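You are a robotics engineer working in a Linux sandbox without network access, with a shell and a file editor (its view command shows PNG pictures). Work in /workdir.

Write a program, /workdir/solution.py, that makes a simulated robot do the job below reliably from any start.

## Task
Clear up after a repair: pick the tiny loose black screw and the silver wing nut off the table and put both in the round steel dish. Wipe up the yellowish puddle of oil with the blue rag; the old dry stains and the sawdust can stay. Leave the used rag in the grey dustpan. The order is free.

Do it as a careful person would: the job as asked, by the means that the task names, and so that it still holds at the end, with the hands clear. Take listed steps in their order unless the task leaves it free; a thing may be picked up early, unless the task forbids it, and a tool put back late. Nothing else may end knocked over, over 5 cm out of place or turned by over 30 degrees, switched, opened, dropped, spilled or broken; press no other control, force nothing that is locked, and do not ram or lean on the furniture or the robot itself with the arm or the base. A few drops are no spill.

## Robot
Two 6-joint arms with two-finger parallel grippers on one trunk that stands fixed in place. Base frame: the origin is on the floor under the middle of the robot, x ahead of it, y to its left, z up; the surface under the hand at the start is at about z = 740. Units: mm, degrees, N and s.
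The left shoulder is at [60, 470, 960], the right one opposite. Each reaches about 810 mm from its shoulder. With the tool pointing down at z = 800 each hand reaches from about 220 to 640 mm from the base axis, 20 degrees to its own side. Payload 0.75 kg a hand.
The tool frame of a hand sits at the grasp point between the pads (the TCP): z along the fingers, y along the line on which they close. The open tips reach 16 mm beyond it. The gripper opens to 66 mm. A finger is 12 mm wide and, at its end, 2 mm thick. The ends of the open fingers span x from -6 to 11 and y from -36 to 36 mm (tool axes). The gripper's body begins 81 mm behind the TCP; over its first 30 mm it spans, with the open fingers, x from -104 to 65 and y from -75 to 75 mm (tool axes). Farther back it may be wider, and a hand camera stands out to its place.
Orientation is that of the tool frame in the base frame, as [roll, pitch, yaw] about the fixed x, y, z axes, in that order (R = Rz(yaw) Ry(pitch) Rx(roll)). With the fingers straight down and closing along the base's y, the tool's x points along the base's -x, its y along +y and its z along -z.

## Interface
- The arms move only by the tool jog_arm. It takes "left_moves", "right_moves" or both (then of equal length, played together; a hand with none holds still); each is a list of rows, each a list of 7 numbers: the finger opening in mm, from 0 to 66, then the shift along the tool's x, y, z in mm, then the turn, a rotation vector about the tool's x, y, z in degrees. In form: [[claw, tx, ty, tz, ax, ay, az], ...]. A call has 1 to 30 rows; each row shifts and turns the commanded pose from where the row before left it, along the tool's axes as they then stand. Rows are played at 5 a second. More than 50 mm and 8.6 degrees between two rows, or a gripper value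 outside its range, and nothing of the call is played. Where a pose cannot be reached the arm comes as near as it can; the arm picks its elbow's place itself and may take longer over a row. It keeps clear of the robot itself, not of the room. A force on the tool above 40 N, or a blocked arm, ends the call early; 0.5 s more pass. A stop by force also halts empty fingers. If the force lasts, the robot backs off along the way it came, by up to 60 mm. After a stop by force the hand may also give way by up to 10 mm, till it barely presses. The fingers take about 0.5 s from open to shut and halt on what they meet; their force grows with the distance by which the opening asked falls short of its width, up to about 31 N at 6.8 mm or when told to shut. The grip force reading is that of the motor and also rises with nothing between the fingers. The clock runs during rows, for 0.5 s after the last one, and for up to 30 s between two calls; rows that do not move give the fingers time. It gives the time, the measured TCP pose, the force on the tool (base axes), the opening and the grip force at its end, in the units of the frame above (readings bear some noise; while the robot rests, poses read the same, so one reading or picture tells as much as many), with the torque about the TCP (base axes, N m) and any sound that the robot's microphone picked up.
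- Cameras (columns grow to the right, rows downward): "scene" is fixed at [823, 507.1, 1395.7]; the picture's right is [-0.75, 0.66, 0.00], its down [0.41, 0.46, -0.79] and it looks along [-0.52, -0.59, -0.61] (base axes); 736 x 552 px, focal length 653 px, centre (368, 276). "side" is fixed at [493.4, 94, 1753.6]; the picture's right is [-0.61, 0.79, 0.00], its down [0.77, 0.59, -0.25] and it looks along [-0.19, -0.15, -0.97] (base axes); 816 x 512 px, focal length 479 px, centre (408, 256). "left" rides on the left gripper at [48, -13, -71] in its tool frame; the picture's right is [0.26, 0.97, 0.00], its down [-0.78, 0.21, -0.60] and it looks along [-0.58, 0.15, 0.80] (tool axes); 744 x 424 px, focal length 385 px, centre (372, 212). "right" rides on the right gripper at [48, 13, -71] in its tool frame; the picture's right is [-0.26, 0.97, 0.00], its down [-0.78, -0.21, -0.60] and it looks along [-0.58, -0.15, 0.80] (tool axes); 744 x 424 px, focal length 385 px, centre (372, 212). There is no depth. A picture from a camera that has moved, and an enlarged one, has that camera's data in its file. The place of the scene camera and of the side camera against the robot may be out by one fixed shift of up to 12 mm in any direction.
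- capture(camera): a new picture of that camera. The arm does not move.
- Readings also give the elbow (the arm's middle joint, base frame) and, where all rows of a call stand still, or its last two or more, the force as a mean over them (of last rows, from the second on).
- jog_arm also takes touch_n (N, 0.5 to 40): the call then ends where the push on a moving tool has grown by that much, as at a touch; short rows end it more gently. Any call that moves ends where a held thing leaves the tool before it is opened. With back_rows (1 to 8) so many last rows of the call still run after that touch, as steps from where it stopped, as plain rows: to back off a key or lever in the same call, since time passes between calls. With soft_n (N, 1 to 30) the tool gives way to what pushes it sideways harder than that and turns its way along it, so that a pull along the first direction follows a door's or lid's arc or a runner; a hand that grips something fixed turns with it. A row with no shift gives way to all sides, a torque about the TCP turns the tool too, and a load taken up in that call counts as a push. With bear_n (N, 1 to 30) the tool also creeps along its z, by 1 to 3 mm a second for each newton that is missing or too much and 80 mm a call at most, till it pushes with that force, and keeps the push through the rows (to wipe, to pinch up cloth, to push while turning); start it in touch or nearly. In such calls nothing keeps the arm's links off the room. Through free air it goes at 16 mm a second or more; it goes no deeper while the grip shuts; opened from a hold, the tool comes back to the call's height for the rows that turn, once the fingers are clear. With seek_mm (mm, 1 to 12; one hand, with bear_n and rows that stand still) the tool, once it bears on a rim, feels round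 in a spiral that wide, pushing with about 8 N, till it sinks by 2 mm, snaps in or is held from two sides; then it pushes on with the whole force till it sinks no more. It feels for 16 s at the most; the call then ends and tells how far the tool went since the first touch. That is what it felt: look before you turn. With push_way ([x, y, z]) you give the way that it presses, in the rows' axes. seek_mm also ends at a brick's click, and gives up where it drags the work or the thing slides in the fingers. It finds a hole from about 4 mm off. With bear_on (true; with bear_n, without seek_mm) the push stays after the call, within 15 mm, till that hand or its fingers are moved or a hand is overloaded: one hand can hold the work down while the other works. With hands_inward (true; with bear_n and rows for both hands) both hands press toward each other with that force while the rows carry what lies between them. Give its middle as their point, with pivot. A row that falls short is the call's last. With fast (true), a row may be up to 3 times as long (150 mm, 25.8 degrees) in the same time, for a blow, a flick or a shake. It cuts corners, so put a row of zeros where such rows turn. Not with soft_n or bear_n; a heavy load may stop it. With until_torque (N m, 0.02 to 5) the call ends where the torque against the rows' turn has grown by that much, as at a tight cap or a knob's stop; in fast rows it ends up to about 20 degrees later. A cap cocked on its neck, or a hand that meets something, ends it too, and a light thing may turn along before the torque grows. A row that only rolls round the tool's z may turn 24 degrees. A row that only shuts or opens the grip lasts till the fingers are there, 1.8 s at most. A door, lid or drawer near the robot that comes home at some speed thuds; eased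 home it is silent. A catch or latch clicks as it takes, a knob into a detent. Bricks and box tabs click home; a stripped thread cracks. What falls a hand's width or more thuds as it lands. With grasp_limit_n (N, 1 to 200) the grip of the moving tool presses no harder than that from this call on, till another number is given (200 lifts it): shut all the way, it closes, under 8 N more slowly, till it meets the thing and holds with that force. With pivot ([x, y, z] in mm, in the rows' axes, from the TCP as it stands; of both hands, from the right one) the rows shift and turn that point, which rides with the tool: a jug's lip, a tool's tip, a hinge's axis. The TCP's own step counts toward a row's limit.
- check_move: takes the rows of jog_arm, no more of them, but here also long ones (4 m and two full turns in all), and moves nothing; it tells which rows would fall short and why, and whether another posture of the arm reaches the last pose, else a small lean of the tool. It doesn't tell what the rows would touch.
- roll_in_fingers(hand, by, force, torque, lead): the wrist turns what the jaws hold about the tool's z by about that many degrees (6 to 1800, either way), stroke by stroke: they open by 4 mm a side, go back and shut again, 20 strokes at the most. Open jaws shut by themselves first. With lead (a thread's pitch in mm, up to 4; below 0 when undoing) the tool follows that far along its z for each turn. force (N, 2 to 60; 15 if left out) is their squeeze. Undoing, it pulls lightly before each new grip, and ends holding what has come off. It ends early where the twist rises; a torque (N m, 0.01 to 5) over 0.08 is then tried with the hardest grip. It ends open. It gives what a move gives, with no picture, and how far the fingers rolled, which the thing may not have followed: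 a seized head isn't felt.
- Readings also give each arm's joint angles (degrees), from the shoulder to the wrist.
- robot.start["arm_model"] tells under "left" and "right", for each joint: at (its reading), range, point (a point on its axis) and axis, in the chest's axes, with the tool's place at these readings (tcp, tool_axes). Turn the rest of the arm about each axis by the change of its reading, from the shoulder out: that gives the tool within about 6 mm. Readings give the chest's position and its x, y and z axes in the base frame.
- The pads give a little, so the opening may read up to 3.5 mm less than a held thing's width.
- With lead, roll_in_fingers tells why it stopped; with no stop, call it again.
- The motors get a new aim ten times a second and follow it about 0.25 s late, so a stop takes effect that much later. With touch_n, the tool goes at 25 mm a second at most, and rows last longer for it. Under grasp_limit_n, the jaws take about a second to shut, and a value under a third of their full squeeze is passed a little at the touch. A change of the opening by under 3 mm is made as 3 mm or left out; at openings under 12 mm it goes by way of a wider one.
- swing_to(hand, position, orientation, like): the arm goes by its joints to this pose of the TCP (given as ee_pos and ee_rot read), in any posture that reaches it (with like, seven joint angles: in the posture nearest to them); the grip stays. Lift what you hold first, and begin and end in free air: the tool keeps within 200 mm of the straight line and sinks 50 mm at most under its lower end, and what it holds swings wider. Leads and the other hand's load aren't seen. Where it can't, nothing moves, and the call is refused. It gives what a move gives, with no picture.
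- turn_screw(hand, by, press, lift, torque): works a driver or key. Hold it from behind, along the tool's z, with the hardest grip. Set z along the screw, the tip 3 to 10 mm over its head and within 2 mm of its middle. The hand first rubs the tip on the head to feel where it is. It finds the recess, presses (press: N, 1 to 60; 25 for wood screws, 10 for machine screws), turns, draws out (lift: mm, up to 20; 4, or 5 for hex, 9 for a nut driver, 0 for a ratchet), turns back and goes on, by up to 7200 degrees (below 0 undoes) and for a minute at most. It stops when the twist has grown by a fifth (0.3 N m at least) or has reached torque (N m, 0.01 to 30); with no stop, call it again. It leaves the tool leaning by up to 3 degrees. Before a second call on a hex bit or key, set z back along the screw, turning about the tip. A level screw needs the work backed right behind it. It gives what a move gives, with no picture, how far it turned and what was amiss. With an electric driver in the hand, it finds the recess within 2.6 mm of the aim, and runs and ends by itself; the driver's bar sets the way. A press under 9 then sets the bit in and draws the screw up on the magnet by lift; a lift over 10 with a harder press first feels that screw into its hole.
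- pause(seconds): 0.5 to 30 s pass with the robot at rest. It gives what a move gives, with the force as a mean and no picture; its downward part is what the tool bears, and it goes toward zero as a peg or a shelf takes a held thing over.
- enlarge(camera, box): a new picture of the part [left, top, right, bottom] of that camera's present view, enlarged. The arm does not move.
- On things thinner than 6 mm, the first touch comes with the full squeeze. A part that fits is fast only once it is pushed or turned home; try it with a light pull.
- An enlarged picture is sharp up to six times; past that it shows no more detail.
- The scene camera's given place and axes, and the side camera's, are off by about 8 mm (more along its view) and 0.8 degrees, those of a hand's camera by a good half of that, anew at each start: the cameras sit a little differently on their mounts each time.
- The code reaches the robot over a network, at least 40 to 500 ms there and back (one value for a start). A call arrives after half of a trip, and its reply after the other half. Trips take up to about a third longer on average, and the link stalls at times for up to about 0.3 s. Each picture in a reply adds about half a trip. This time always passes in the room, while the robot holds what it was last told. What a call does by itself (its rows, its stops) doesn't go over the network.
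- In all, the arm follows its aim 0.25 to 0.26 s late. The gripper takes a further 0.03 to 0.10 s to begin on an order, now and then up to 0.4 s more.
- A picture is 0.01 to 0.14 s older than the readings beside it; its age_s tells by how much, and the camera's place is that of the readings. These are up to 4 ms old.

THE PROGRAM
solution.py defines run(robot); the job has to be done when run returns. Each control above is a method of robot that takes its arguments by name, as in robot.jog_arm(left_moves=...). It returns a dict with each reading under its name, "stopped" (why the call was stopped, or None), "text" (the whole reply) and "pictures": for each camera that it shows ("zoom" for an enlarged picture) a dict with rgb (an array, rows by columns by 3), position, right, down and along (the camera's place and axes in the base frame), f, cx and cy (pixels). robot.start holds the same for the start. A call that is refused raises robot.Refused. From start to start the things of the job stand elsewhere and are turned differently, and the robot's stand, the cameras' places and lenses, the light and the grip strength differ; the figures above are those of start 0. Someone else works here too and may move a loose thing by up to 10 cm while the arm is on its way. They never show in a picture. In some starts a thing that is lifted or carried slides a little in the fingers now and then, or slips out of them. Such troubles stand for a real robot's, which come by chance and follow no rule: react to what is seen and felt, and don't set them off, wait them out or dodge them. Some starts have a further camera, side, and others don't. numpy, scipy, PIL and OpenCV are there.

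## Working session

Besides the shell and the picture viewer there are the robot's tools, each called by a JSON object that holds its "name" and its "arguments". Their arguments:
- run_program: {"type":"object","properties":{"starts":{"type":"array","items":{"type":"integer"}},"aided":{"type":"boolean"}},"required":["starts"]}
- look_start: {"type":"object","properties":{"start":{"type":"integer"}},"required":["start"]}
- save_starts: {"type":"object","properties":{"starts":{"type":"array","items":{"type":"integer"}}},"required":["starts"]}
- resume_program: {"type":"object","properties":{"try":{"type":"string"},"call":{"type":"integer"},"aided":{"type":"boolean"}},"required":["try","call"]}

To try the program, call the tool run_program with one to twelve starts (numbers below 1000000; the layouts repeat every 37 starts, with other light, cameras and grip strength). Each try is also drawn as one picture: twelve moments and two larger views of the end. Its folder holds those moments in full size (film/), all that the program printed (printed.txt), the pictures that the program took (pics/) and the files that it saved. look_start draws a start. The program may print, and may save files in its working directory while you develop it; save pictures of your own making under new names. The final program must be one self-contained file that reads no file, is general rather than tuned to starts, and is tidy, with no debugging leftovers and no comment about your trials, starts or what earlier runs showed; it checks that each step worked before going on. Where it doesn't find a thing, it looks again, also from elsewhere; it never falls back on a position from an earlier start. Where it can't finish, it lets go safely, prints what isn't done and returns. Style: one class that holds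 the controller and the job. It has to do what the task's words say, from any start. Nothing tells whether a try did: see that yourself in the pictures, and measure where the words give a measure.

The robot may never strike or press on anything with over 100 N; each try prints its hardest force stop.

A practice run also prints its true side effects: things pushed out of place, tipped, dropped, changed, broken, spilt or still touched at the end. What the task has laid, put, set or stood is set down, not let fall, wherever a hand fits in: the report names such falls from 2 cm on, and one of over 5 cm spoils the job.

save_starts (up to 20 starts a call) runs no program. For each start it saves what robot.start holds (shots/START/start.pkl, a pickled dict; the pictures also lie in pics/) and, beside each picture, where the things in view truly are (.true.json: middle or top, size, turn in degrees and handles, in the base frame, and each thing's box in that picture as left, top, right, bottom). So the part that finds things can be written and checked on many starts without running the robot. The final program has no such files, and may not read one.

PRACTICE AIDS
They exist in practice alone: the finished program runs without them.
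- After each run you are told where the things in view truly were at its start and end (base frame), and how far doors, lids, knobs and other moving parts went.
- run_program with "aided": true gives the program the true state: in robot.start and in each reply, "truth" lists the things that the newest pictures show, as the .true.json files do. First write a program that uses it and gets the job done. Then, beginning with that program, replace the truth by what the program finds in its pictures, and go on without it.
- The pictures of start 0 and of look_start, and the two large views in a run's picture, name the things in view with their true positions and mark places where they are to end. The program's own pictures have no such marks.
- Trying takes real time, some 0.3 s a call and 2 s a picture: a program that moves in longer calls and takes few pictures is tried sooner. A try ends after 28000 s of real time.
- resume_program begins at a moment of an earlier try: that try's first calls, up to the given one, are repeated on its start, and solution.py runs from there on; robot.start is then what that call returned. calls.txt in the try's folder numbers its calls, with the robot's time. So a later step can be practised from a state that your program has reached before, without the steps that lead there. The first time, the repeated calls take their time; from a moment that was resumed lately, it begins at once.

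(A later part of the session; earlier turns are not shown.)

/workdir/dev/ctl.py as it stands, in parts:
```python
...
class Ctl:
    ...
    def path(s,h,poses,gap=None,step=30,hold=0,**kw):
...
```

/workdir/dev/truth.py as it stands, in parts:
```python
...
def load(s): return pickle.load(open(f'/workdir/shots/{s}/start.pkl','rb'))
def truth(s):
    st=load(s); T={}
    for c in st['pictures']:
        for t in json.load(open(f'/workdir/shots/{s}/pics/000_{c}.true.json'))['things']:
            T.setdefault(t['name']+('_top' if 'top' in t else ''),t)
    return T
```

```bash
cd /workdir; cat dev/an3.py dev/an4.py dev/an5.py dev/an6.py dev/truth.py dev/mont.py dev/show.py; cat solution.py
```

```text
import sys,pickle,cv2; sys.path.insert(0,'/workdir/dev')
from kin import *
from scipy.optimize import least_squares
from mont import montage
np.set_printoptions(precision=1,suppress=True,linewidth=170)
def proj(p,X):
    d=(X-p['position'])@np.array([p['right'],p['down'],p['along']]).T
    return p['f']*d[...,:2]/d[...,2:]+[p['cx'],p['cy']],d[...,2]
def rect(p,x0,x1,y0,y1,z,res=1.):
    gx,gy=np.meshgrid(np.arange(x0,x1,res),np.arange(y0,y1,res),indexing='ij')
    u,d=proj(p,np.dstack([gx,gy,np.full_like(gx,z)])); u[d<10]=-10
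    return cv2.remap(p['rgb'],(u-.5).astype(np.float32),None,cv2.INTER_LINEAR)
if __name__=='__main__':
    S=pickle.load(open(f'/workdir/runs/006_start{sys.argv[1]}/shots.pkl','rb'))
    ims=[]
    for i in (0,1,2,3,10,11,15,16):
        im=rect(S[i]['pic'],200.,700,-300.,300,740.); g=cv2.cvtColor(im,cv2.COLOR_RGB2GRAY).astype(np.float32)
        hp=(cv2.GaussianBlur(g,(0,0),1.5)-cv2.GaussianBlur(g,(0,0),8))/(cv2.GaussianBlur(g,(0,0),8)+10)
        ims.append(np.dstack([np.clip(128+hp*3000,0,255).astype(np.uint8)]*3))
    montage(ims,3,'/workdir/view/a.png',.85)
import sys,pickle,cv2,time; sys.path.insert(0,'/workdir/dev')
from kin import *
from an3 import proj,rect
from scipy.optimize import least_squares
np.set_printoptions(precision=1,suppress=True,linewidth=170)
def fix(p,x):
    q=dict(p); R=rv(x[:3]); q['position']=p['position']+x[3:]
    for k in('right','down','along'): q[k]=R@p[k]
    return q
def back(p,u,z=740):
    d=p['along']+((u[...,:1]-p['cx'])*p['right']+(u[...,1:]-p['cy'])*p['down'])/p['f']
    return p['position']+d*(z-p['position'][2])/d[...,2:]
X0,X1,Y0,Y1=150.,750.,-450.,450.
def grain(p,res=1.25):
    im=rect(p,X0,X1,Y0,Y1,740.,res); g=np.log(cv2.cvtColor(im.astype(np.float32),cv2.COLOR_RGB2GRAY)+3)
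    a=cv2.GaussianBlur(g,(0,0),1.0); hp=a-cv2.GaussianBlur(g,(0,0),3.5)
    bad=(cv2.GaussianBlur(np.abs(hp),(0,0),2)>.022)|(a<np.log(60))
    bad=cv2.dilate(bad.astype(np.uint8),np.ones((5,5)))>0
    hp=np.clip(hp,-.03,.03); hp[bad]=0
    return hp,~bad
def match(pa,pb,A,B,res=1.25,S=36,H=20):
    (a,ma),(b,mb)=A,B; bp=cv2.copyMakeBorder(b,S,S,S,S,0); U=[];V=[]
    for i in range(H,a.shape[0]-H,H):
        for j in range(H,a.shape[1]-H,H):
            if ma[i-H:i+H,j-H:j+H].mean()<.7 or mb[i-H:i+H,j-H:j+H].mean()<.3: continue
            c=cv2.matchTemplate(bp[i-H:i+H+2*S,j-H:j+H+2*S],a[i-H:i+H,j-H:j+H],cv2.TM_CCORR)
            k=np.unravel_index(c.argmax(),c.shape)
            if min(k)<1 or max(k)>2*S-1: continue
            f=lambda l,m,r:.5*(l-r)/(l-2*m+r)
            U.append([i-.5,j-.5]);V.append([i-.5+k[0]-S+f(*c[k[0]-1:k[0]+2,k[1]]),j-.5+k[1]-S+f(*c[k[0],k[1]-1:k[1]+2])])
    if len(U)<8: return None
    U=np.array(U);V=np.array(V); M,inl=cv2.estimateAffine2D(U,V,ransacReprojThreshold=2.)
    if M is None: return None
    inl=inl.ravel()>0
    if inl.sum()<8 or np.abs(M[:,:2]-np.eye(2)).max()>.2: return None
    W=lambda u:np.c_[u*res+[X0,Y0],np.full(len(u),740.)]
    return proj(pa,W(U[inl]))[0],proj(pb,W(V[inl]))[0],len(U)
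if __name__=='__main__':
    S=pickle.load(open(f'/workdir/runs/006_start{sys.argv[1]}/shots.pkl','rb'))
    S=[s for s in S if s['tag'] not in('gap',)]; P=[s['pic'] for s in S]; x=np.zeros((len(P),6))
    for it in range(3):
        Q=[fix(p,a) for p,a in zip(P,x)]; G=[grain(q) for q in Q]; M={}
        for i in range(len(P)):
            for j in range(i):
                m=match(Q[i],Q[j],G[i],G[j],S=36 if it<2 else 10)
                if m: M[i,j]=m
        print(it,' '.join('%d-%d:%d/%d'%(*k,len(m[0]),m[2]) for k,m in M.items()) if it!=1 else '')
        def res(x):
            x=x.reshape(-1,6); Q=[fix(p,a) for p,a in zip(P,x)]
            sg=np.array([[1,1,1,10,10,10] if s['cam'] in('scene','side') else [4,4,4,6,6,6] for s in S])
            return np.concatenate([(x/sg).ravel()]+[((back(Q[i],m[0])-back(Q[j],m[1]))[:,:2]).ravel()/1.0 for (i,j),m in M.items()])
        o=least_squares(res,x.ravel(),loss='soft_l1',max_nfev=30); x=o.x.reshape(-1,6)
    print('res',np.abs(o.fun[x.size:]).mean())
    for i,s in enumerate(S):
        h=s['cam']
        if h in('left','right'):
            R=rpy(s['r'][h+'_ee_rot']); t=np.array(s['r'][h+'_ee_pos']); c=s['pic']['position']
            print(i,h,t,'rot(tool)',R.T@x[i,:3],'rot(base)',x[i,:3],'cam shift',x[i,3:],'tcp shift',c+x[i,3:]+rv(x[i,:3])@(t-c)-t)
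        else: print(i,h,x[i])
import sys,pickle,cv2,time; sys.path.insert(0,'/workdir/dev')
from kin import *
from scipy.optimize import least_squares
np.set_printoptions(precision=2,suppress=True,linewidth=170)
D=[]
for k,s in enumerate((2,10,12)):
    S=pickle.load(open(f'/workdir/runs/006_start{s}/shots.pkl','rb'))
    for i in (6,7,9):
        sh=S[i];p=sh['pic'];R=rpy(sh['r']['right_ee_rot']);t=np.array(sh['r']['right_ee_pos'])
        A=np.array([p['right'],p['down'],p['along']])@R; c=R.T@(p['position']-t)
        if i==9: print(c,A.ravel().round(4),p['f'])
        g=cv2.cvtColor(p['rgb'],cv2.COLOR_RGB2GRAY).astype(np.float32)
        D.append((k,sh['r']['right_finger_gap']/2,g))
A=np.array([[-.2588,.9659,0],[-.7796,-.2089,-.5904],[-.5703,-.1528,.8071]])
A0=np.array([p['right'],p['down'],p['along']])@R; A=A0; c0=np.array([48.,12.8,-70.7])
def outline(m,g,s):
    w,a,b,th,a2=m; L=22; e=.3
    return np.array([[w+a*L,s*(g+e+th+b*L),16-L],[w,s*(g+e+th),16],[w,s*(g+e),16],[-w,s*(g+e),16],[-w-a2*L,s*(g+e),16-L]])
def pr(X,x):
    d=(X-c0-x[:3])@rv(x[3:])@A.T; return 384.6*d[:,:2]/d[:,2:]+[372,212]
def samples(m,x,g,s):
    U=pr(outline(m,g,s),x); P=[];N=[]
    for i,n in((0,10),(2,6),(3,10)):
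        d=U[i+1]-U[i]; nn=np.array([d[1],-d[0]])/np.linalg.norm(d)*(-s)
        for t in np.linspace(.12,.88,n): P.append(U[i]+t*d);N.append(nn)
    return np.array(P),np.array(N)
v=np.r_[5.5,.2,.39,1.5,.2,np.zeros(18)]
for rng in(20,12,6,4,3):
    obs=[]
    for k,g,im in D:
        for s in(1,-1):
            P,N=samples(v[:5],v[5+6*k:11+6*k],g,s); ts=np.arange(-rng,rng+.01,.25)
            pts=P[:,None]+ts[None,:,None]*N[:,None]
            pf=cv2.remap(cv2.GaussianBlur(im,(0,0),.8),(pts-.5).astype(np.float32),None,cv2.INTER_LINEAR); d=pf[:,4:]-pf[:,:-4]
            obs.append(pts[np.arange(len(P)),d.argmax(1)+2])
    def res(v):
        o=[];j=0
        for k,g,im in D:
            for s in(1,-1):
                P,N=samples(v[:5],v[5+6*k:11+6*k],g,s); o.append(((obs[j]-P)*N).sum(1)/.3);j+=1
        return np.concatenate(o+[v[5:]/np.tile([2.5,2.5,2.5,.3,.3,.3],3)])
    o=least_squares(res,v,loss='cauchy');v=o.x; print(v[:5],np.median(np.abs(o.fun))*.3)
print(v[5:].reshape(3,6))
import sys,pickle,cv2,time; sys.path.insert(0,'/workdir/dev')
from an4 import *
from truth import load
s0=int(sys.argv[1]); st=load(s0); K={h:Kin(st,h) for h in('left','right')}
S=pickle.load(open(f'/workdir/runs/006_start{s0}/shots.pkl','rb'))
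S=[s for s in S if s['tag'] not in('gap',)]; P=[s['pic'] for s in S]; n=len(P)
for s in S:
    h=s['cam']
    if h in K:
        s['q']=K[h].ik(np.array(s['r'][h+'_ee_pos']),rpy(s['r'][h+'_ee_rot']),np.array(s['r'][h+'_joint angles'])[J]); s['T']=K[h].fk(s['q'])[:2]
def cams(x):
    out=[];sh=[]
    for i,s in enumerate(S):
        p=s['pic'];h=s['cam']
        if h in K:
            g=x[6*n+12*(h=='right'):][:12]; t,R=s['T']; t2,R2,_=K[h].fk(s['q']+g[:6]); D=R2@R.T; t2=t2+g[9:]
            p=dict(p,position=t2+D@(p['position']-t)+R2@g[6:9],**{k:D@p[k] for k in('right','down','along')}); sh.append(t2-t)
        out.append(fix(p,x[6*i:6*i+6]))
    return out,np.array(sh)
x=np.zeros(6*n+24)
sg=np.r_[np.concatenate([[.6,.6,.6,9,9,9] if s['cam'] in('scene','side') else [.3,.3,.3,1.5,1.5,1.5] for s in S]),np.tile([3,1,1,5,1.5,4,3,3,5,2,2,3],2)]
for it in range(3):
    Q=cams(x)[0]; G=[grain(q) for q in Q]; M={}
    for i in range(n):
        for j in range(i):
            m=match(Q[i],Q[j],G[i],G[j],S=36 if it<2 else 10)
            if m: M[i,j]=m
    def res(x):
        Q,sh=cams(x)
        return np.concatenate([x/sg,sh.ravel()/10]+[np.r_[(proj(Q[j],back(Q[i],m[0]))[0]-m[1]).ravel(),(proj(Q[i],back(Q[j],m[1]))[0]-m[0]).ravel()]/2 for (i,j),m in M.items()])
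    o=least_squares(res,x,loss='soft_l1',max_nfev=15); x=o.x
print('res px',np.abs(o.fun[x.size+3*n:]).mean()*2); sh=cams(x)[1]
print('left',x[-24:-12],'\nright',x[-12:])
for i,s in enumerate(S): print(i,s['cam'],x[6*i:6*i+6],sh[i-2] if i>1 else '')
import json,pickle,numpy as np
def load(s): return pickle.load(open(f'/workdir/shots/{s}/start.pkl','rb'))
def truth(s):
    st=load(s); T={}
    for c in st['pictures']:
        for t in json.load(open(f'/workdir/shots/{s}/pics/000_{c}.true.json'))['things']:
            T.setdefault(t['name']+('_top' if 'top' in t else ''),t)
    return T
import sys, pickle, numpy as np, cv2, json, os
def load(s): return pickle.load(open(f'/workdir/shots/{s}/start.pkl','rb'))
def montage(ims, cols, out, scale=1.0):
    h=max(i.shape[0] for i in ims); w=max(i.shape[1] for i in ims)
    rows=(len(ims)+cols-1)//cols
    M=np.zeros((rows*h,cols*w,3),np.uint8)
    for k,i in enumerate(ims):
        M[(k//cols)*h:(k//cols)*h+i.shape[0],(k%cols)*w:(k%cols)*w+i.shape[1]]=i
    if scale!=1: M=cv2.resize(M,None,fx=scale,fy=scale,interpolation=cv2.INTER_AREA)
    cv2.imwrite(out,M[...,::-1])
if __name__=='__main__':
    cam=sys.argv[1]; ss=[int(a) for a in sys.argv[3:]]
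    ims=[]
    for s in ss:
        p=load(s)['pictures']
        im=p[cam]['rgb'].copy() if cam in p else np.zeros((100,100,3),np.uint8)
        cv2.putText(im,str(s),(10,30),0,1,(255,0,0),2); ims.append(im)
    montage(ims,2,sys.argv[2])
import sys,pickle,cv2; sys.path.insert(0,'/workdir/dev')
from mont import montage
S=pickle.load(open(sys.argv[1]+'/shots.pkl','rb'))
if len(sys.argv)==2:
    print(' '.join('%d:%s/%s'%(i,s['cam'],s['tag']) for i,s in enumerate(S)))
else:
    cols=int(sys.argv[2]); sc=float(sys.argv[3]); ims=[]
    for i in sys.argv[4:]:
        s=S[int(i)]; im=s['pic']['rgb'].copy(); cv2.putText(im,'%s %s'%(i,s['tag']),(10,30),0,1,(255,0,0),2); ims.append(im)
    montage(ims,cols,'/workdir/view/a.png',sc)
import sys,pickle; sys.path.insert(0,'/workdir/dev')
from ctl import *
from an3 import proj
def run(robot):
    c=Ctl(robot)
    def zoom(cam,X,tag,half=150):
        p=robot.start['pictures'][cam]; u,d=proj(p,np.array(X,float)); k=p['f']*half/d
        H,W=p['rgb'].shape[:2]
        return c.look(cam,tag,[float(max(0,u[0]-k)),float(max(0,u[1]-k*.75)),float(min(W,u[0]+k)),float(min(H,u[1]+k*.75))])
    try:
        p=np.array([300,450,1060.]); c.swing('left',p,toolR('left',p))
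        p=np.array([300,-450,1060.]); c.swing('right',p,toolR('right',p))
        rag=c.true('shop rag'); pan=c.true('dustpan','top'); pud=rag+[-284,-240,-11]
        zoom('side',rag,'rag',170); zoom('scene',rag,'rag',170); zoom('side',pud,'pud',100)
        h='left'; g=rag+[-5,0,0]; R=toolR(h,g,10); up=-R[:,2]
        c.move(h,np.array([g[0],g[1],980])+[-100,50,0],R); c.look(h,'above')
        g[2]=760
        c.move(h,g+up*80,R,gap=50); c.look(h,'hover')
        c.move(h,g,R,step=15); c.look(h,'down')
        c.grip(h,0,4); c.look(h,'shut')
        c.move(h,g+[0,0,100],step=15); zoom('scene',g+[0,0,50],'lift',220)
        c.move(h,g+[0,0,200],step=15); zoom('scene',g+[0,0,100],'lift',220); c.look(h,'lift'); c.log(c.true('shop rag','corners'))
        R=toolR(h,pud,0)
        c.move(h,pud+[0,0,220],R,step=25); zoom('scene',pud+[0,0,100],'over',220)
        c.move(h,pud+[0,0,80],R,step=15); zoom('scene',pud+[0,0,50],'over',220)
        c.move(h,pud+[0,0,12],R,step=10); zoom('scene',pud+[0,0,50],'down',220); c.look(h,'down')
        c.move(h,pud+[0,0,220],R,step=25); zoom('scene',pud,'dabbed',120)
        c.move(h,pud+[0,0,12],R,step=15)
        c.path(h,[(pud+[x,y,12],R) for x,y in((0,50),(0,-50),(20,-50),(20,50),(-20,50),(-20,-50),(0,0))],step=15);  zoom('scene',pud,'wiping',220)
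        c.move(h,pud+[0,0,220],R,step=25); zoom('scene',pud,'wiped',120)
        R=toolR(h,pan,0)
        c.move(h,pan+[0,0,240],R,step=25); zoom('side',pud,'wiped',100)
        c.move(h,pan+[0,0,40],R,step=15); zoom('scene',pan,'pan',220)
        c.grip(h,50,3); c.move(h,pan+[0,0,240],R,step=25); zoom('scene',pan,'pan',220)
        p=np.array([250,600,1060.]); c.move('left',p,toolR('left',p)); zoom('side',pan,'pan',220)
    finally: c.save()
```

View /workdir/start0/pics/000_scene.png

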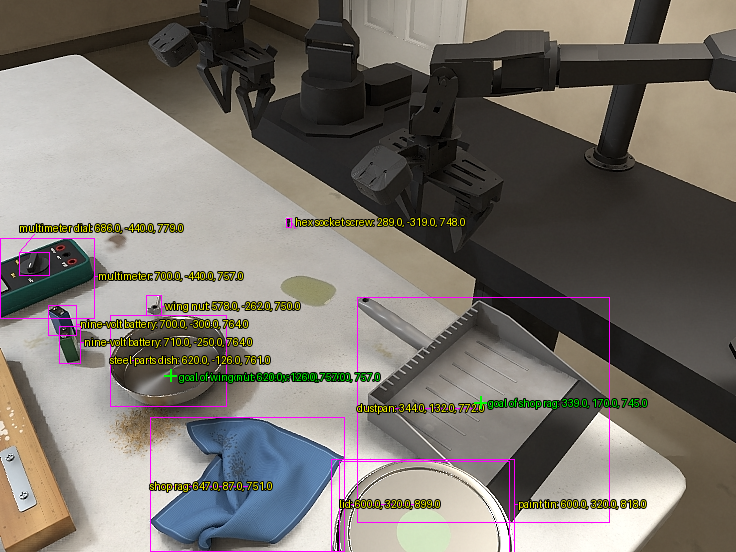

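View /workdir/start0/pics/000_side.png

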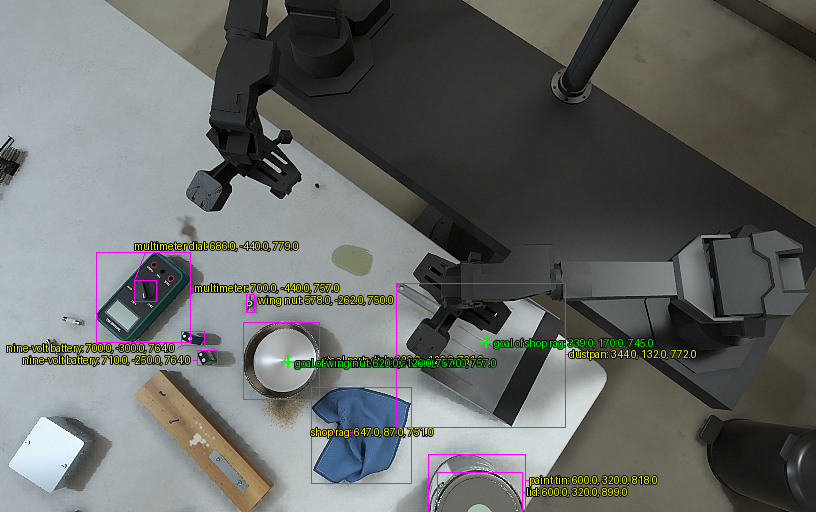

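```bash
cd /workdir; cat shots/0/pics/000_scene.true.json | head -c 4000; echo; python dev/show.py runs/006_start2; python dev/show.py runs/007_start2
```

```text
{"time_s": 0.0, "things": [{"name": "hex socket screw", "centre": [289.0, -319.0, 748.0], "size": [8.0, 8.0, 16.0], "yaw": -25.0, "tilt": 0, "foot_top_z": [740.0, 755.0], "box": [286, 218, 291, 227]}, {"name": "steel parts dish", "centre": [620.0, -126.0, 761.0], "size": [150.0, 146.0, 42.0], "yaw": -108.0, "tilt": 0, "foot_top_z": [740.0, 782.0], "box": [110, 315, 226, 406]}, {"name": "wing nut", "centre": [578.0, -262.0, 750.0], "size": [38.0, 12.0, 19.0], "yaw": -148.0, "tilt": 0, "foot_top_z": [740.0, 759.0], "box": [146, 295, 161, 315]}, {"name": "shop rag", "centre": [647.0, 87.0, 751.0], "corners": [[747.0, 54.0, 741.0], [658.0, 167.0, 744.0], [529.0, 130.0, 741.0], [614.0, -15.0, 749.0]], "top_z": 778.0, "own_corners": [[675.0, 114.0, 741.0], [747.0, 54.0, 741.0], [656.0, -22.0, 765.0], [529.0, 130.0, 741.0]], "lies_open": 0.54, "box": [150, 417, 344, 551]}, {"name": "dustpan", "top": [339.0, 170.0, 745.0], "size": [143.0, 202.0], "yaw": 97.0}, {"name": "dustpan", "centre": [344.0, 132.0, 772.0], "size": [343.0, 245.0, 64.0], "yaw": 97.0, "tilt": 0, "foot_top_z": [740.0, 804.0], "handles": [[359.0, 15.0, 789.0]], "box": [357, 297, 609, 522]}, {"name": "lid", "centre": [600.0, 320.0, 899.0], "size": [147.0, 147.0, 4.0], "yaw": -90.0, "tilt": 0, "foot_top_z": [898.0, 901.0], "box": [339, 461, 509, 552]}, {"name": "paint tin", "centre": [600.0, 320.0, 818.0], "size": [148.0, 148.0, 157.0], "yaw": -90.0, "tilt": 0, "foot_top_z": [740.0, 897.0], "box": [331, 459, 514, 552]}, {"name": "nine-volt battery", "centre": [700.0, -300.0, 764.0], "size": [26.0, 17.0, 48.0], "yaw": -76.0, "tilt": 0, "foot_top_z": [740.0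, 788.0], "box": [48, 305, 76, 335]}, {"name": "multimeter dial", "centre": [686.0, -440.0, 779.0], "moves": "turns", "axis": [0.0, 0.0, -1.0], "pivot": [686.0, -440.0, 774.0], "now": -60.0, "shut_open": [-60.0, 60.0], "box": [19, 252, 49, 275]}, {"name": "nine-volt battery", "centre": [710.0, -250.0, 764.0], "size": [26.0, 17.0, 48.0], "yaw": -111.0, "tilt": 0, "foot_top_z": [740.0, 788.0], "box": [59, 326, 80, 363]}, {"name": "multimeter", "centre": [700.0, -440.0, 757.0], "size": [90.0, 178.0, 34.0], "yaw": -90.0, "tilt": 0, "foot_top_z": [740.0, 774.0], "box": [0, 238, 94, 318]}]}
0:scene/ 1:side/ 2:right/screw 3:right/screw 4:right/screw 5:right/screw 6:right/gap 7:right/gap 8:right/gap 9:right/gap 10:right/nut 11:right/nut 12:right/nut 13:right/nut 14:right/dish 15:left/left 16:left/left 17:left/left 18:left/left 19:left/gap 20:left/gap 21:left/gap 22:left/gap
0:side/rag 1:scene/rag 2:side/pud 3:left/above 4:left/hover 5:left/down 6:left/shut 7:scene/lift 8:scene/lift 9:left/lift 10:scene/over 11:scene/over 12:scene/down 13:left/down 14:scene/dabbed 15:scene/wiping 16:scene/wiped 17:side/wiped 18:scene/pan 19:scene/pan 20:side/pan
```

```bash
cd /workdir; python dev/show.py runs/006_start2 3 0.7 2 3 5 10 11 13 14 15 17; python - <<'E'
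import sys; sys.path.insert(0,'dev')
from truth import *
import numpy as np
print('s  screw  nut(yaw)  dish  rag  pan(yaw) tin | dR screw nut dish | dL screw nut dish pud')
for s in range(37):
    T=truth(s)
    g=lambda n,k='centre': np.array(T[n][k][:2]) if n in T else np.array([np.nan]*2)
    sc,nu,di,ra=g('hex socket screw'),g('wing nut'),g('steel parts dish'),g('shop rag'); pa=g('dustpan_top','top')
    d=lambda p,y:np.hypot(p[0]-60,p[1]-y)
    pu=ra+[-284,-240]
    print(s,sc,nu,T.get('wing nut',{}).get('yaw'),di,ra,pa,T['dustpan_top']['yaw'],'| %3.0f %3.0f %3.0f | %3.0f %3.0f %3.0f %3.0f'%(d(sc,-470),d(nu,-470),d(di,-470),d(sc,470),d(nu,470),d(di,470),d(pu,470)))
E
```

```text
s  screw  nut(yaw)  dish  rag  pan(yaw) tin | dR screw nut dish | dL screw nut dish pud
0 [ 289. -319.] [ 578. -262.] -148.0 [ 620. -126.] [647.  87.] [339. 170.] 97.0 | 274 558 657 | 822 897 818 693
1 [ 352. -138.] [474.  -9.] 8.0 [594.  54.] [647. 287.] [343. 386.] -103.0 | 442 620 748 | 674 633 677 520
2 [ 282. -156.] [371. -86.] 90.0 [507.  18.] [597. 237.] [330. 340.] 90.0 | 385 494 662 | 664 637 636 536
3 [ 251. -250.] [439. -81.] -86.0 [552. -73.] [597. 137.] [320. 249.] -87.0 | 291 543 632 | 745 669 733 626
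4 [ 398. -139.] [451. -78.] -151.0 [627.  67.] [597. 287.] [321. 342.] 90.0 | 473 554 781 | 697 673 696 493
5 [ 304. -262.] [ 396. -158.] 120.0 [507. -26.] [597. 187.] [330. 290.] 90.0 | 321 459 630 | 772 712 668 581
6 [ 444. -165.] [398. -81.] 135.0 [ 582. -126.] [647. 237.] [380. 340.] 90.0 | 490 515 625 | 742 646 792 562
7 [ 237. -233.] [419. -72.] -9.0 [534. -18.] [597. 237.] [302. 282.] 92.0 | 296 536 655 | 725 650 680 536
8 [ 423. -186.] [ 460. -109.] 173.0 [509.  13.] [597. 237.] [330. 340.] 90.0 | 461 539 659 | 750 704 641 536
9 [ 472. -167.] [575. -72.] -179.0 [642.  76.] [647. 287.] [331. 412.] -101.0 | 511 651 798 | 759 748 703 520
10 [ 321. -179.] [424.  23.] -145.0 [530.  50.] [597. 287.] [327. 373.] -94.0 | 391 613 701 | 700 576 630 493
11 [ 270. -232.] [ 576. -128.] -130.0 [495.  39.] [597. 237.] [330. 340.] 90.0 | 317 619 670 | 733 790 612 536
12 [ 360. -255.] [ 369. -106.] 110.0 [493. -60.] [597. 237.] [330. 340.] 90.0 | 369 477 596 | 785 654 684 536
13 [ 279. -270.] [ 472. -121.] -171.0 [534.  -6.] [647. 187.] [353. 243.] -84.0 | 297 540 663 | 772 720 672 604
14 [ 229. -139.] [352. -78.] -138.0 [ 459. -109.] [597. 237.] [320. 404.] -94.0 | 372 489 538 | 632 621 703 536
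15 [ 251. -261.] [ 474. -140.] -52.0 [544.  -4.] [597. 187.] [322. 329.] 85.0 | 283 529 672 | 756 737 677 581
16 [ 325. -102.] [446. -74.] -21.0 [569.  60.] [647. 287.] [356. 421.] 75.0 | 453 553 735 | 630 667 654 520
17 [ 444. -286.] [ 402. -233.] 10.0 [ 651. -120.] [647.  87.] [345. 326.] 97.0 | 426 416 687 | 848 782 835 693
18 [ 264. -138.] [468. -42.] 83.0 [628.  88.] [647. 287.] [358. 407.] 74.0 | 390 591 796 | 641 655 685 520
19 [ 423. -202.] [ 280. -159.] -40.0 [470. -11.] [597. 187.] [330. 290.] 90.0 | 451 381 615 | 764 666 632 581
20 [nan nan] [ 520. -119.] -137.0 [483.  13.] [597. 237.] [313. 375.] -80.0 | nan 579 642 | nan 747 623 536
21 [ 228. -292.] [426. -43.] -145.0 [536. -94.] [597. 187.] [330. 290.] 90.0 | 245 562 607 | 780 630 738 581
22 [nan nan] [474. -26.] 126.0 [ 592. -122.] [647. 237.] [339. 347.] 102.0 | nan 607 636 | nan 646 796 562
23 [ 418. -169.] [ 529. -108.] -59.0 [527.  18.] [647. 237.] [329. 361.] -88.0 | 468 592 675 | 732 744 650 562
24 [ 246. -254.] [ 453. -176.] 91.0 [595. -63.] [647. 187.] [380. 290.] 90.0 | 285 491 672 | 748 756 755 604
25 [ 332. -261.] [ 510. -125.] 140.0 [551.  18.] [647. 237.] [342. 341.] 96.0 | 343 567 692 | 780 746 667 562
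26 [ 262. -297.] [ 374. -179.] -56.0 [602. -89.] [597. 137.] [316. 353.] 78.0 | 266 428 663 | 793 721 779 626
27 [ 370. -259.] [ 331. -119.] 38.0 [490.  24.] [597. 237.] [330. 340.] 90.0 | 375 443 655 | 792 648 620 536
28 [ 297. -245.] [381. -96.] 43.0 [612.  31.] [647. 237.] [380. 340.] 90.0 | 327 493 745 | 753 651 705 562
29 [ 215. -324.] [507. -97.] -19.0 [618. -94.] [597. 137.] [330. 240.] 90.0 | 213 582 673 | 809 722 793 626
30 [ 309. -147.] [370. -83.] -52.0 [567.  29.] [597. 237.] [334. 407.] -90.0 | 408 496 711 | 665 634 672 536
31 [ 457. -223.] [432. -83.] 137.0 [583. -68.] [647. 237.] [344. 342.] -104.0 | 468 537 660 | 799 666 750 562
32 [ 387. -209.] [480. -27.] 42.0 [587. -20.] [647. 187.] [338. 363.] -92.0 | 418 610 693 | 754 651 720 604
33 [nan nan] [ 588. -160.] -95.0 [595. -37.] [647. 187.] [380. 290.] 90.0 | nan 612 688 | nan 822 737 604
34 [ 335. -289.] [ 403. -157.] 5.0 [544. -35.] [597. 187.] [330. 290.] 90.0 | 329 464 651 | 807 715 699 581
35 [ 437. -126.] [462. -60.] -160.0 [581. -39.] [647. 237.] [370. 414.] -91.0 | 510 574 676 | 705 665 728 562
36 [ 415. -193.] [444. -48.] -39.0 [574. -61.] [647. 237.] [346. 339.] 94.0 | 450 571 657 | 752 645 739 562
```

View /workdir/view/a.png

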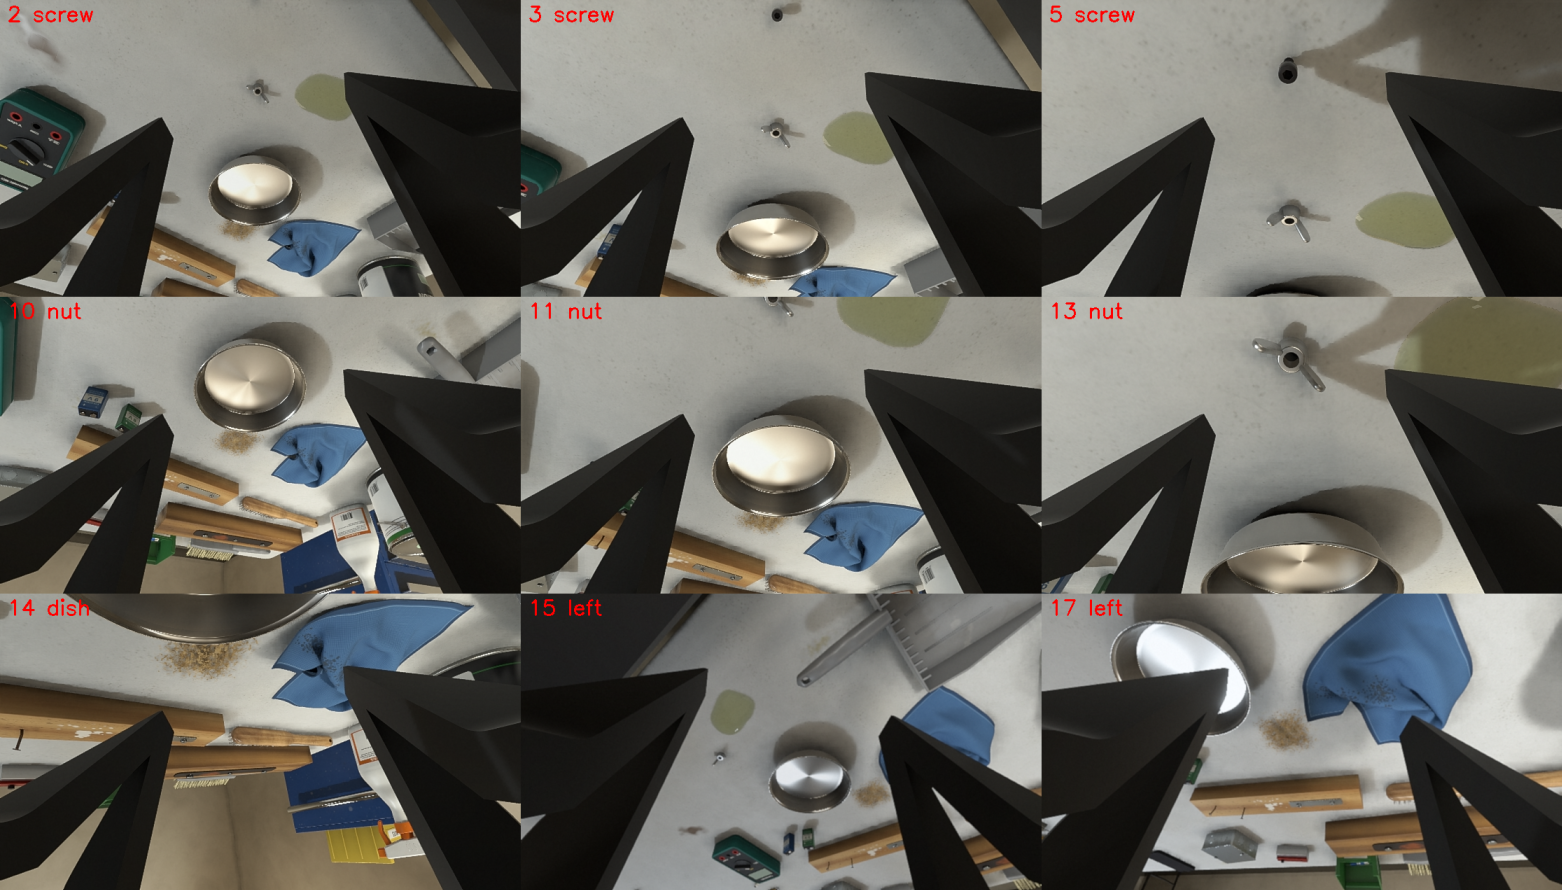

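{"name": "save_starts", "arguments": {"starts": [37,38,39,40,41,42,43,44,45,46,1000,2000,3000,50000,700001]}}

```text
shots/37: start.pkl, pics/000_scene.true.json, pics/000_right.true.json, pics/000_left.true.json, pics/000_side.true.json
shots/38: start.pkl, pics/000_scene.true.json, pics/000_right.true.json, pics/000_left.true.json, pics/000_side.true.json
shots/39: start.pkl, pics/000_scene.true.json, pics/000_right.true.json, pics/000_left.true.json, pics/000_side.true.json
shots/40: start.pkl, pics/000_scene.true.json, pics/000_right.true.json, pics/000_left.true.json, pics/000_side.true.json
shots/41: start.pkl, pics/000_scene.true.json, pics/000_right.true.json, pics/000_left.true.json, pics/000_side.true.json
shots/42: start.pkl, pics/000_scene.true.json, pics/000_right.true.json, pics/000_left.true.json, pics/000_side.true.json
shots/43: start.pkl, pics/000_scene.true.json, pics/000_right.true.json, pics/000_left.true.json, pics/000_side.true.json
shots/44: start.pkl, pics/000_scene.true.json, pics/000_right.true.json, pics/000_left.true.json, pics/000_side.true.json
shots/45: start.pkl, pics/000_scene.true.json, pics/000_right.true.json, pics/000_left.true.json, pics/000_side.true.json
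shots/46: start.pkl, pics/000_scene.true.json, pics/000_right.true.json, pics/000_left.true.json, pics/000_side.true.json
shots/1000: start.pkl, pics/000_scene.true.json, pics/000_right.true.json, pics/000_left.true.json, pics/000_side.true.json
shots/2000: start.pkl, pics/000_scene.true.json, pics/000_right.true.json, pics/000_left.true.json, pics/000_side.true.json
shots/3000: start.pkl, pics/000_scene.true.json, pics/000_right.true.json, pics/000_left.true.json, pics/000_side.true.json
shots/50000: start.pkl, pics/000_scene.true.json, pics/000_right.true.json, pics/000_left.true.json, pics/000_side.true.json
shots/700001: start.pkl, pics/000_scene.true.json, pics/000_right.true.json, pics/000_left.true.json, pics/000_side.true.json
```

```bash
cd /workdir; python - <<'E'
import sys; sys.path.insert(0,'dev')
from truth import *
import numpy as np
np.set_printoptions(precision=1,suppress=True,linewidth=200)
for s in [0,37,1,38,2,39,3,40,4,41,5,42,6,43,1000,2000,3000,50000,700001]:
    T=truth(s); st=load(s)
    g=lambda n,k='centre': T[n][k] if n in T else None
    print(s,s%37,list(st['pictures']),g('hex socket screw'),g('wing nut'),g('steel parts dish'),g('shop rag'),g('dustpan_top','top'),st['left_ee_pos'],st['right_ee_pos'],st['chest position'])
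st=load(0); print(st['arm_model']['right']); print([k for k in st])
E
```

```text
0 0 ['scene', 'right', 'left', 'side'] [289.0, -319.0, 748.0] [578.0, -262.0, 750.0] [620.0, -126.0, 761.0] [647.0, 87.0, 751.0] [339.0, 170.0, 745.0] [345.7, 75.1, 966.3] [376.5, -296.0, 994.9] [0.1, 0.0, 960.0]
37 0 ['scene', 'right', 'left', 'side'] [289.0, -319.0, 748.0] [578.0, -262.0, 750.0] [620.0, -126.0, 761.0] [647.0, 87.0, 751.0] [339.0, 170.0, 745.0] [345.8, 77.2, 1036.3] [405.8, -274.2, 1004.1] [0.0, 0.0, 959.8]
1 1 ['scene', 'right', 'left', 'side'] [352.0, -138.0, 748.0] [474.0, -9.0, 750.0] [594.0, 54.0, 761.0] [647.0, 287.0, 751.0] [343.0, 386.0, 745.0] [409.5, 323.7, 1016.8] [287.5, -35.5, 1042.9] [0.1, -0.2, 960.1]
38 1 ['scene', 'right', 'left', 'side'] [352.0, -138.0, 748.0] [474.0, -9.0, 750.0] [594.0, 54.0, 761.0] [647.0, 287.0, 751.0] [343.0, 386.0, 745.0] [349.2, 230.6, 1088.5] [342.5, -87.7, 966.7] [0.1, 0.0, 960.3]
2 2 ['scene', 'right', 'left', 'side'] [282.0, -156.0, 748.0] [371.0, -86.0, 750.0] [507.0, 18.0, 761.0] [597.0, 237.0, 751.0] [330.0, 340.0, 745.0] [454.9, 308.1, 1006.4] [271.8, -101.5, 1068.8] [-0.1, 0.0, 960.1]
39 2 ['scene', 'right', 'left', 'side'] [282.0, -156.0, 748.0] [371.0, -86.0, 750.0] [507.0, 18.0, 761.0] [597.0, 237.0, 751.0] [330.0, 340.0, 745.0] [338.9, 245.9, 1082.5] [348.7, -62.1, 1003.0] [0.1, -0.1, 960.0]
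3 3 ['scene', 'right', 'left', 'side'] [251.0, -250.0, 748.0] [439.0, -81.0, 750.0] [552.0, -73.0, 761.0] [597.0, 137.0, 751.0] [320.0, 249.0, 745.0] [337.4, 105.9, 997.9] [327.1, -135.9, 1058.1] [0.1, 0.1, 960.0]
40 3 ['scene', 'right', 'left', 'side'] [251.0, -250.0, 748.0] [439.0, -81.0, 750.0] [552.0, -73.0, 761.0] [597.0, 137.0, 751.0] [320.0, 249.0, 745.0] [332.7, 121.5, 1043.9] [418.5, -241.7, 1004.2] [0.2, 0.1, 959.9]
4 4 ['scene', 'right', 'left', 'side'] [398.0, -139.0, 748.0] [451.0, -78.0, 750.0] [627.0, 67.0, 761.0] [597.0, 287.0, 751.0] [321.0, 342.0, 745.0] [351.7, 225.8, 1066.8] [348.0, -63.9, 1030.7] [-0.0, -0.1, 960.0]
41 4 ['scene', 'right', 'left', 'side'] [398.0, -139.0, 748.0] [451.0, -78.0, 750.0] [627.0, 67.0, 761.0] [597.0, 287.0, 751.0] [321.0, 342.0, 745.0] [410.2, 332.7, 1054.8] [278.4, -82.2, 1078.7] [0.1, 0.0, 959.9]
5 5 ['scene', 'right', 'left', 'side'] [304.0, -262.0, 748.0] [396.0, -158.0, 750.0] [507.0, -26.0, 761.0] [597.0, 187.0, 751.0] [330.0, 290.0, 745.0] [332.1, 123.4, 1007.0] [372.3, -191.3, 1032.3] [-0.1, -0.0, 960.0]
42 5 ['scene', 'right', 'left', 'side'] [304.0, -262.0, 748.0] [396.0, -158.0, 750.0] [507.0, -26.0, 761.0] [597.0, 187.0, 751.0] [330.0, 290.0, 745.0] [314.5, 163.1, 1041.7] [325.2, -140.4, 1020.0] [0.0, 0.0, 960.0]
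6 6 ['scene', 'right', 'left', 'side'] [444.0, -165.0, 748.0] [398.0, -81.0, 750.0] [582.0, -126.0, 761.0] [647.0, 237.0, 751.0] [380.0, 340.0, 745.0] [328.7, 132.2, 993.2] [344.0, -82.4, 966.8] [0.0, -0.0, 959.9]
43 6 ['scene', 'right', 'left', 'side'] [444.0, -165.0, 748.0] [398.0, -81.0, 750.0] [582.0, -126.0, 761.0] [647.0, 237.0, 751.0] [380.0, 340.0, 745.0] [326.3, 138.9, 1038.4] [281.1, -72.1, 1055.3] [-0.0, 0.0, 960.1]
1000 1 ['scene', 'right', 'left', 'side'] [352.0, -138.0, 748.0] [474.0, -9.0, 750.0] [594.0, 54.0, 761.0] [647.0, 287.0, 751.0] [343.0, 386.0, 745.0] [304.9, 179.8, 1090.2] [346.3, -71.6, 966.3] [0.0, -0.1, 960.0]
2000 2 ['scene', 'right', 'left', 'side'] [282.0, -156.0, 748.0] [371.0, -86.0, 750.0] [507.0, 18.0, 761.0] [597.0, 237.0, 751.0] [330.0, 340.0, 745.0] [412.9, 308.2, 1059.9] [283.7, -60.2, 1064.2] [0.1, 0.0, 960.2]
3000 3 ['scene', 'right', 'left', 'side'] [251.0, -250.0, 748.0] [439.0, -81.0, 750.0] [552.0, -73.0, 761.0] [597.0, 137.0, 751.0] [320.0, 249.0, 745.0] [321.8, 147.5, 1054.8] [302.5, -184.6, 1086.7] [-0.1, -0.0, 960.0]
50000 13 ['scene', 'right', 'left', 'side'] [279.0, -270.0, 748.0] [472.0, -121.0, 750.0] [534.0, -6.0, 761.0] [647.0, 187.0, 751.0] [353.0, 243.0, 745.0] [319.7, 152.0, 1038.4] [331.6, -125.7, 1055.4] [-0.1, 0.0, 960.0]
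700001 35 ['scene', 'right', 'left', 'side'] [437.0, -126.0, 748.0] [462.0, -60.0, 750.0] [581.0, -39.0, 761.0] [647.0, 237.0, 751.0] [370.0, 414.0, 745.0] [369.8, 194.1, 1014.5] [277.7, -82.4, 1063.8] [-0.1, -0.1, 959.9]
{'at': [28.74, 2.07, 0.0, 100.09, 0.09, 78.54, 28.61], 'range': [[-175.0, 175.0], [-104.0, 70.0], [0.0, 0.0], [2.0, 178.0], [-175.0, 175.0], [-105.0, 126.0], [-175.0, 175.0]], 'point': [[60.0, -470.0, -48.0], [60.0, -470.0, 0.0], [60.0, -470.0, 0.0], [121.7, -436.2, 297.7], [293.1, -342.2, 255.5], [378.8, -295.2, 234.5], [377.6, -295.6, 129.7]], 'axis': [[0.0, 0.0, 1.0], [-0.4809, 0.8768, 0.0], [0.0, 0.0, 0.0], [-0.4809, 0.8768, 0.0], [0.8571, 0.4701, -0.2106], [-0.4806, 0.877, 0.0016], [-0.0114, -0.0045, -0.9999]], 'slides': [False, False, False, False, False, False, False], 'tcp': [376.6, -296.0, 34.8], 'tool_axes': [[-0.9999, -0.0011, 0.0107], [-0.0011, 1.0, -0.0045], [-0.0106, -0.0045, -0.9999]]}
['stopped', 'text', 'clock', 'left_ee_pos', 'left_ee_rot', 'left_contact_force', 'left_ft_torque', 'left_finger_gap', 'left_gripper_force', 'left_joint angles', 'left_elbow', 'right_ee_pos', 'right_ee_rot', 'right_contact_force', 'right_ft_torque', 'right_finger_gap', 'right_gripper_force', 'right_joint angles', 'right_elbow', 'chest position', 'chest axes', 'pictures', 'arm_model']
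```

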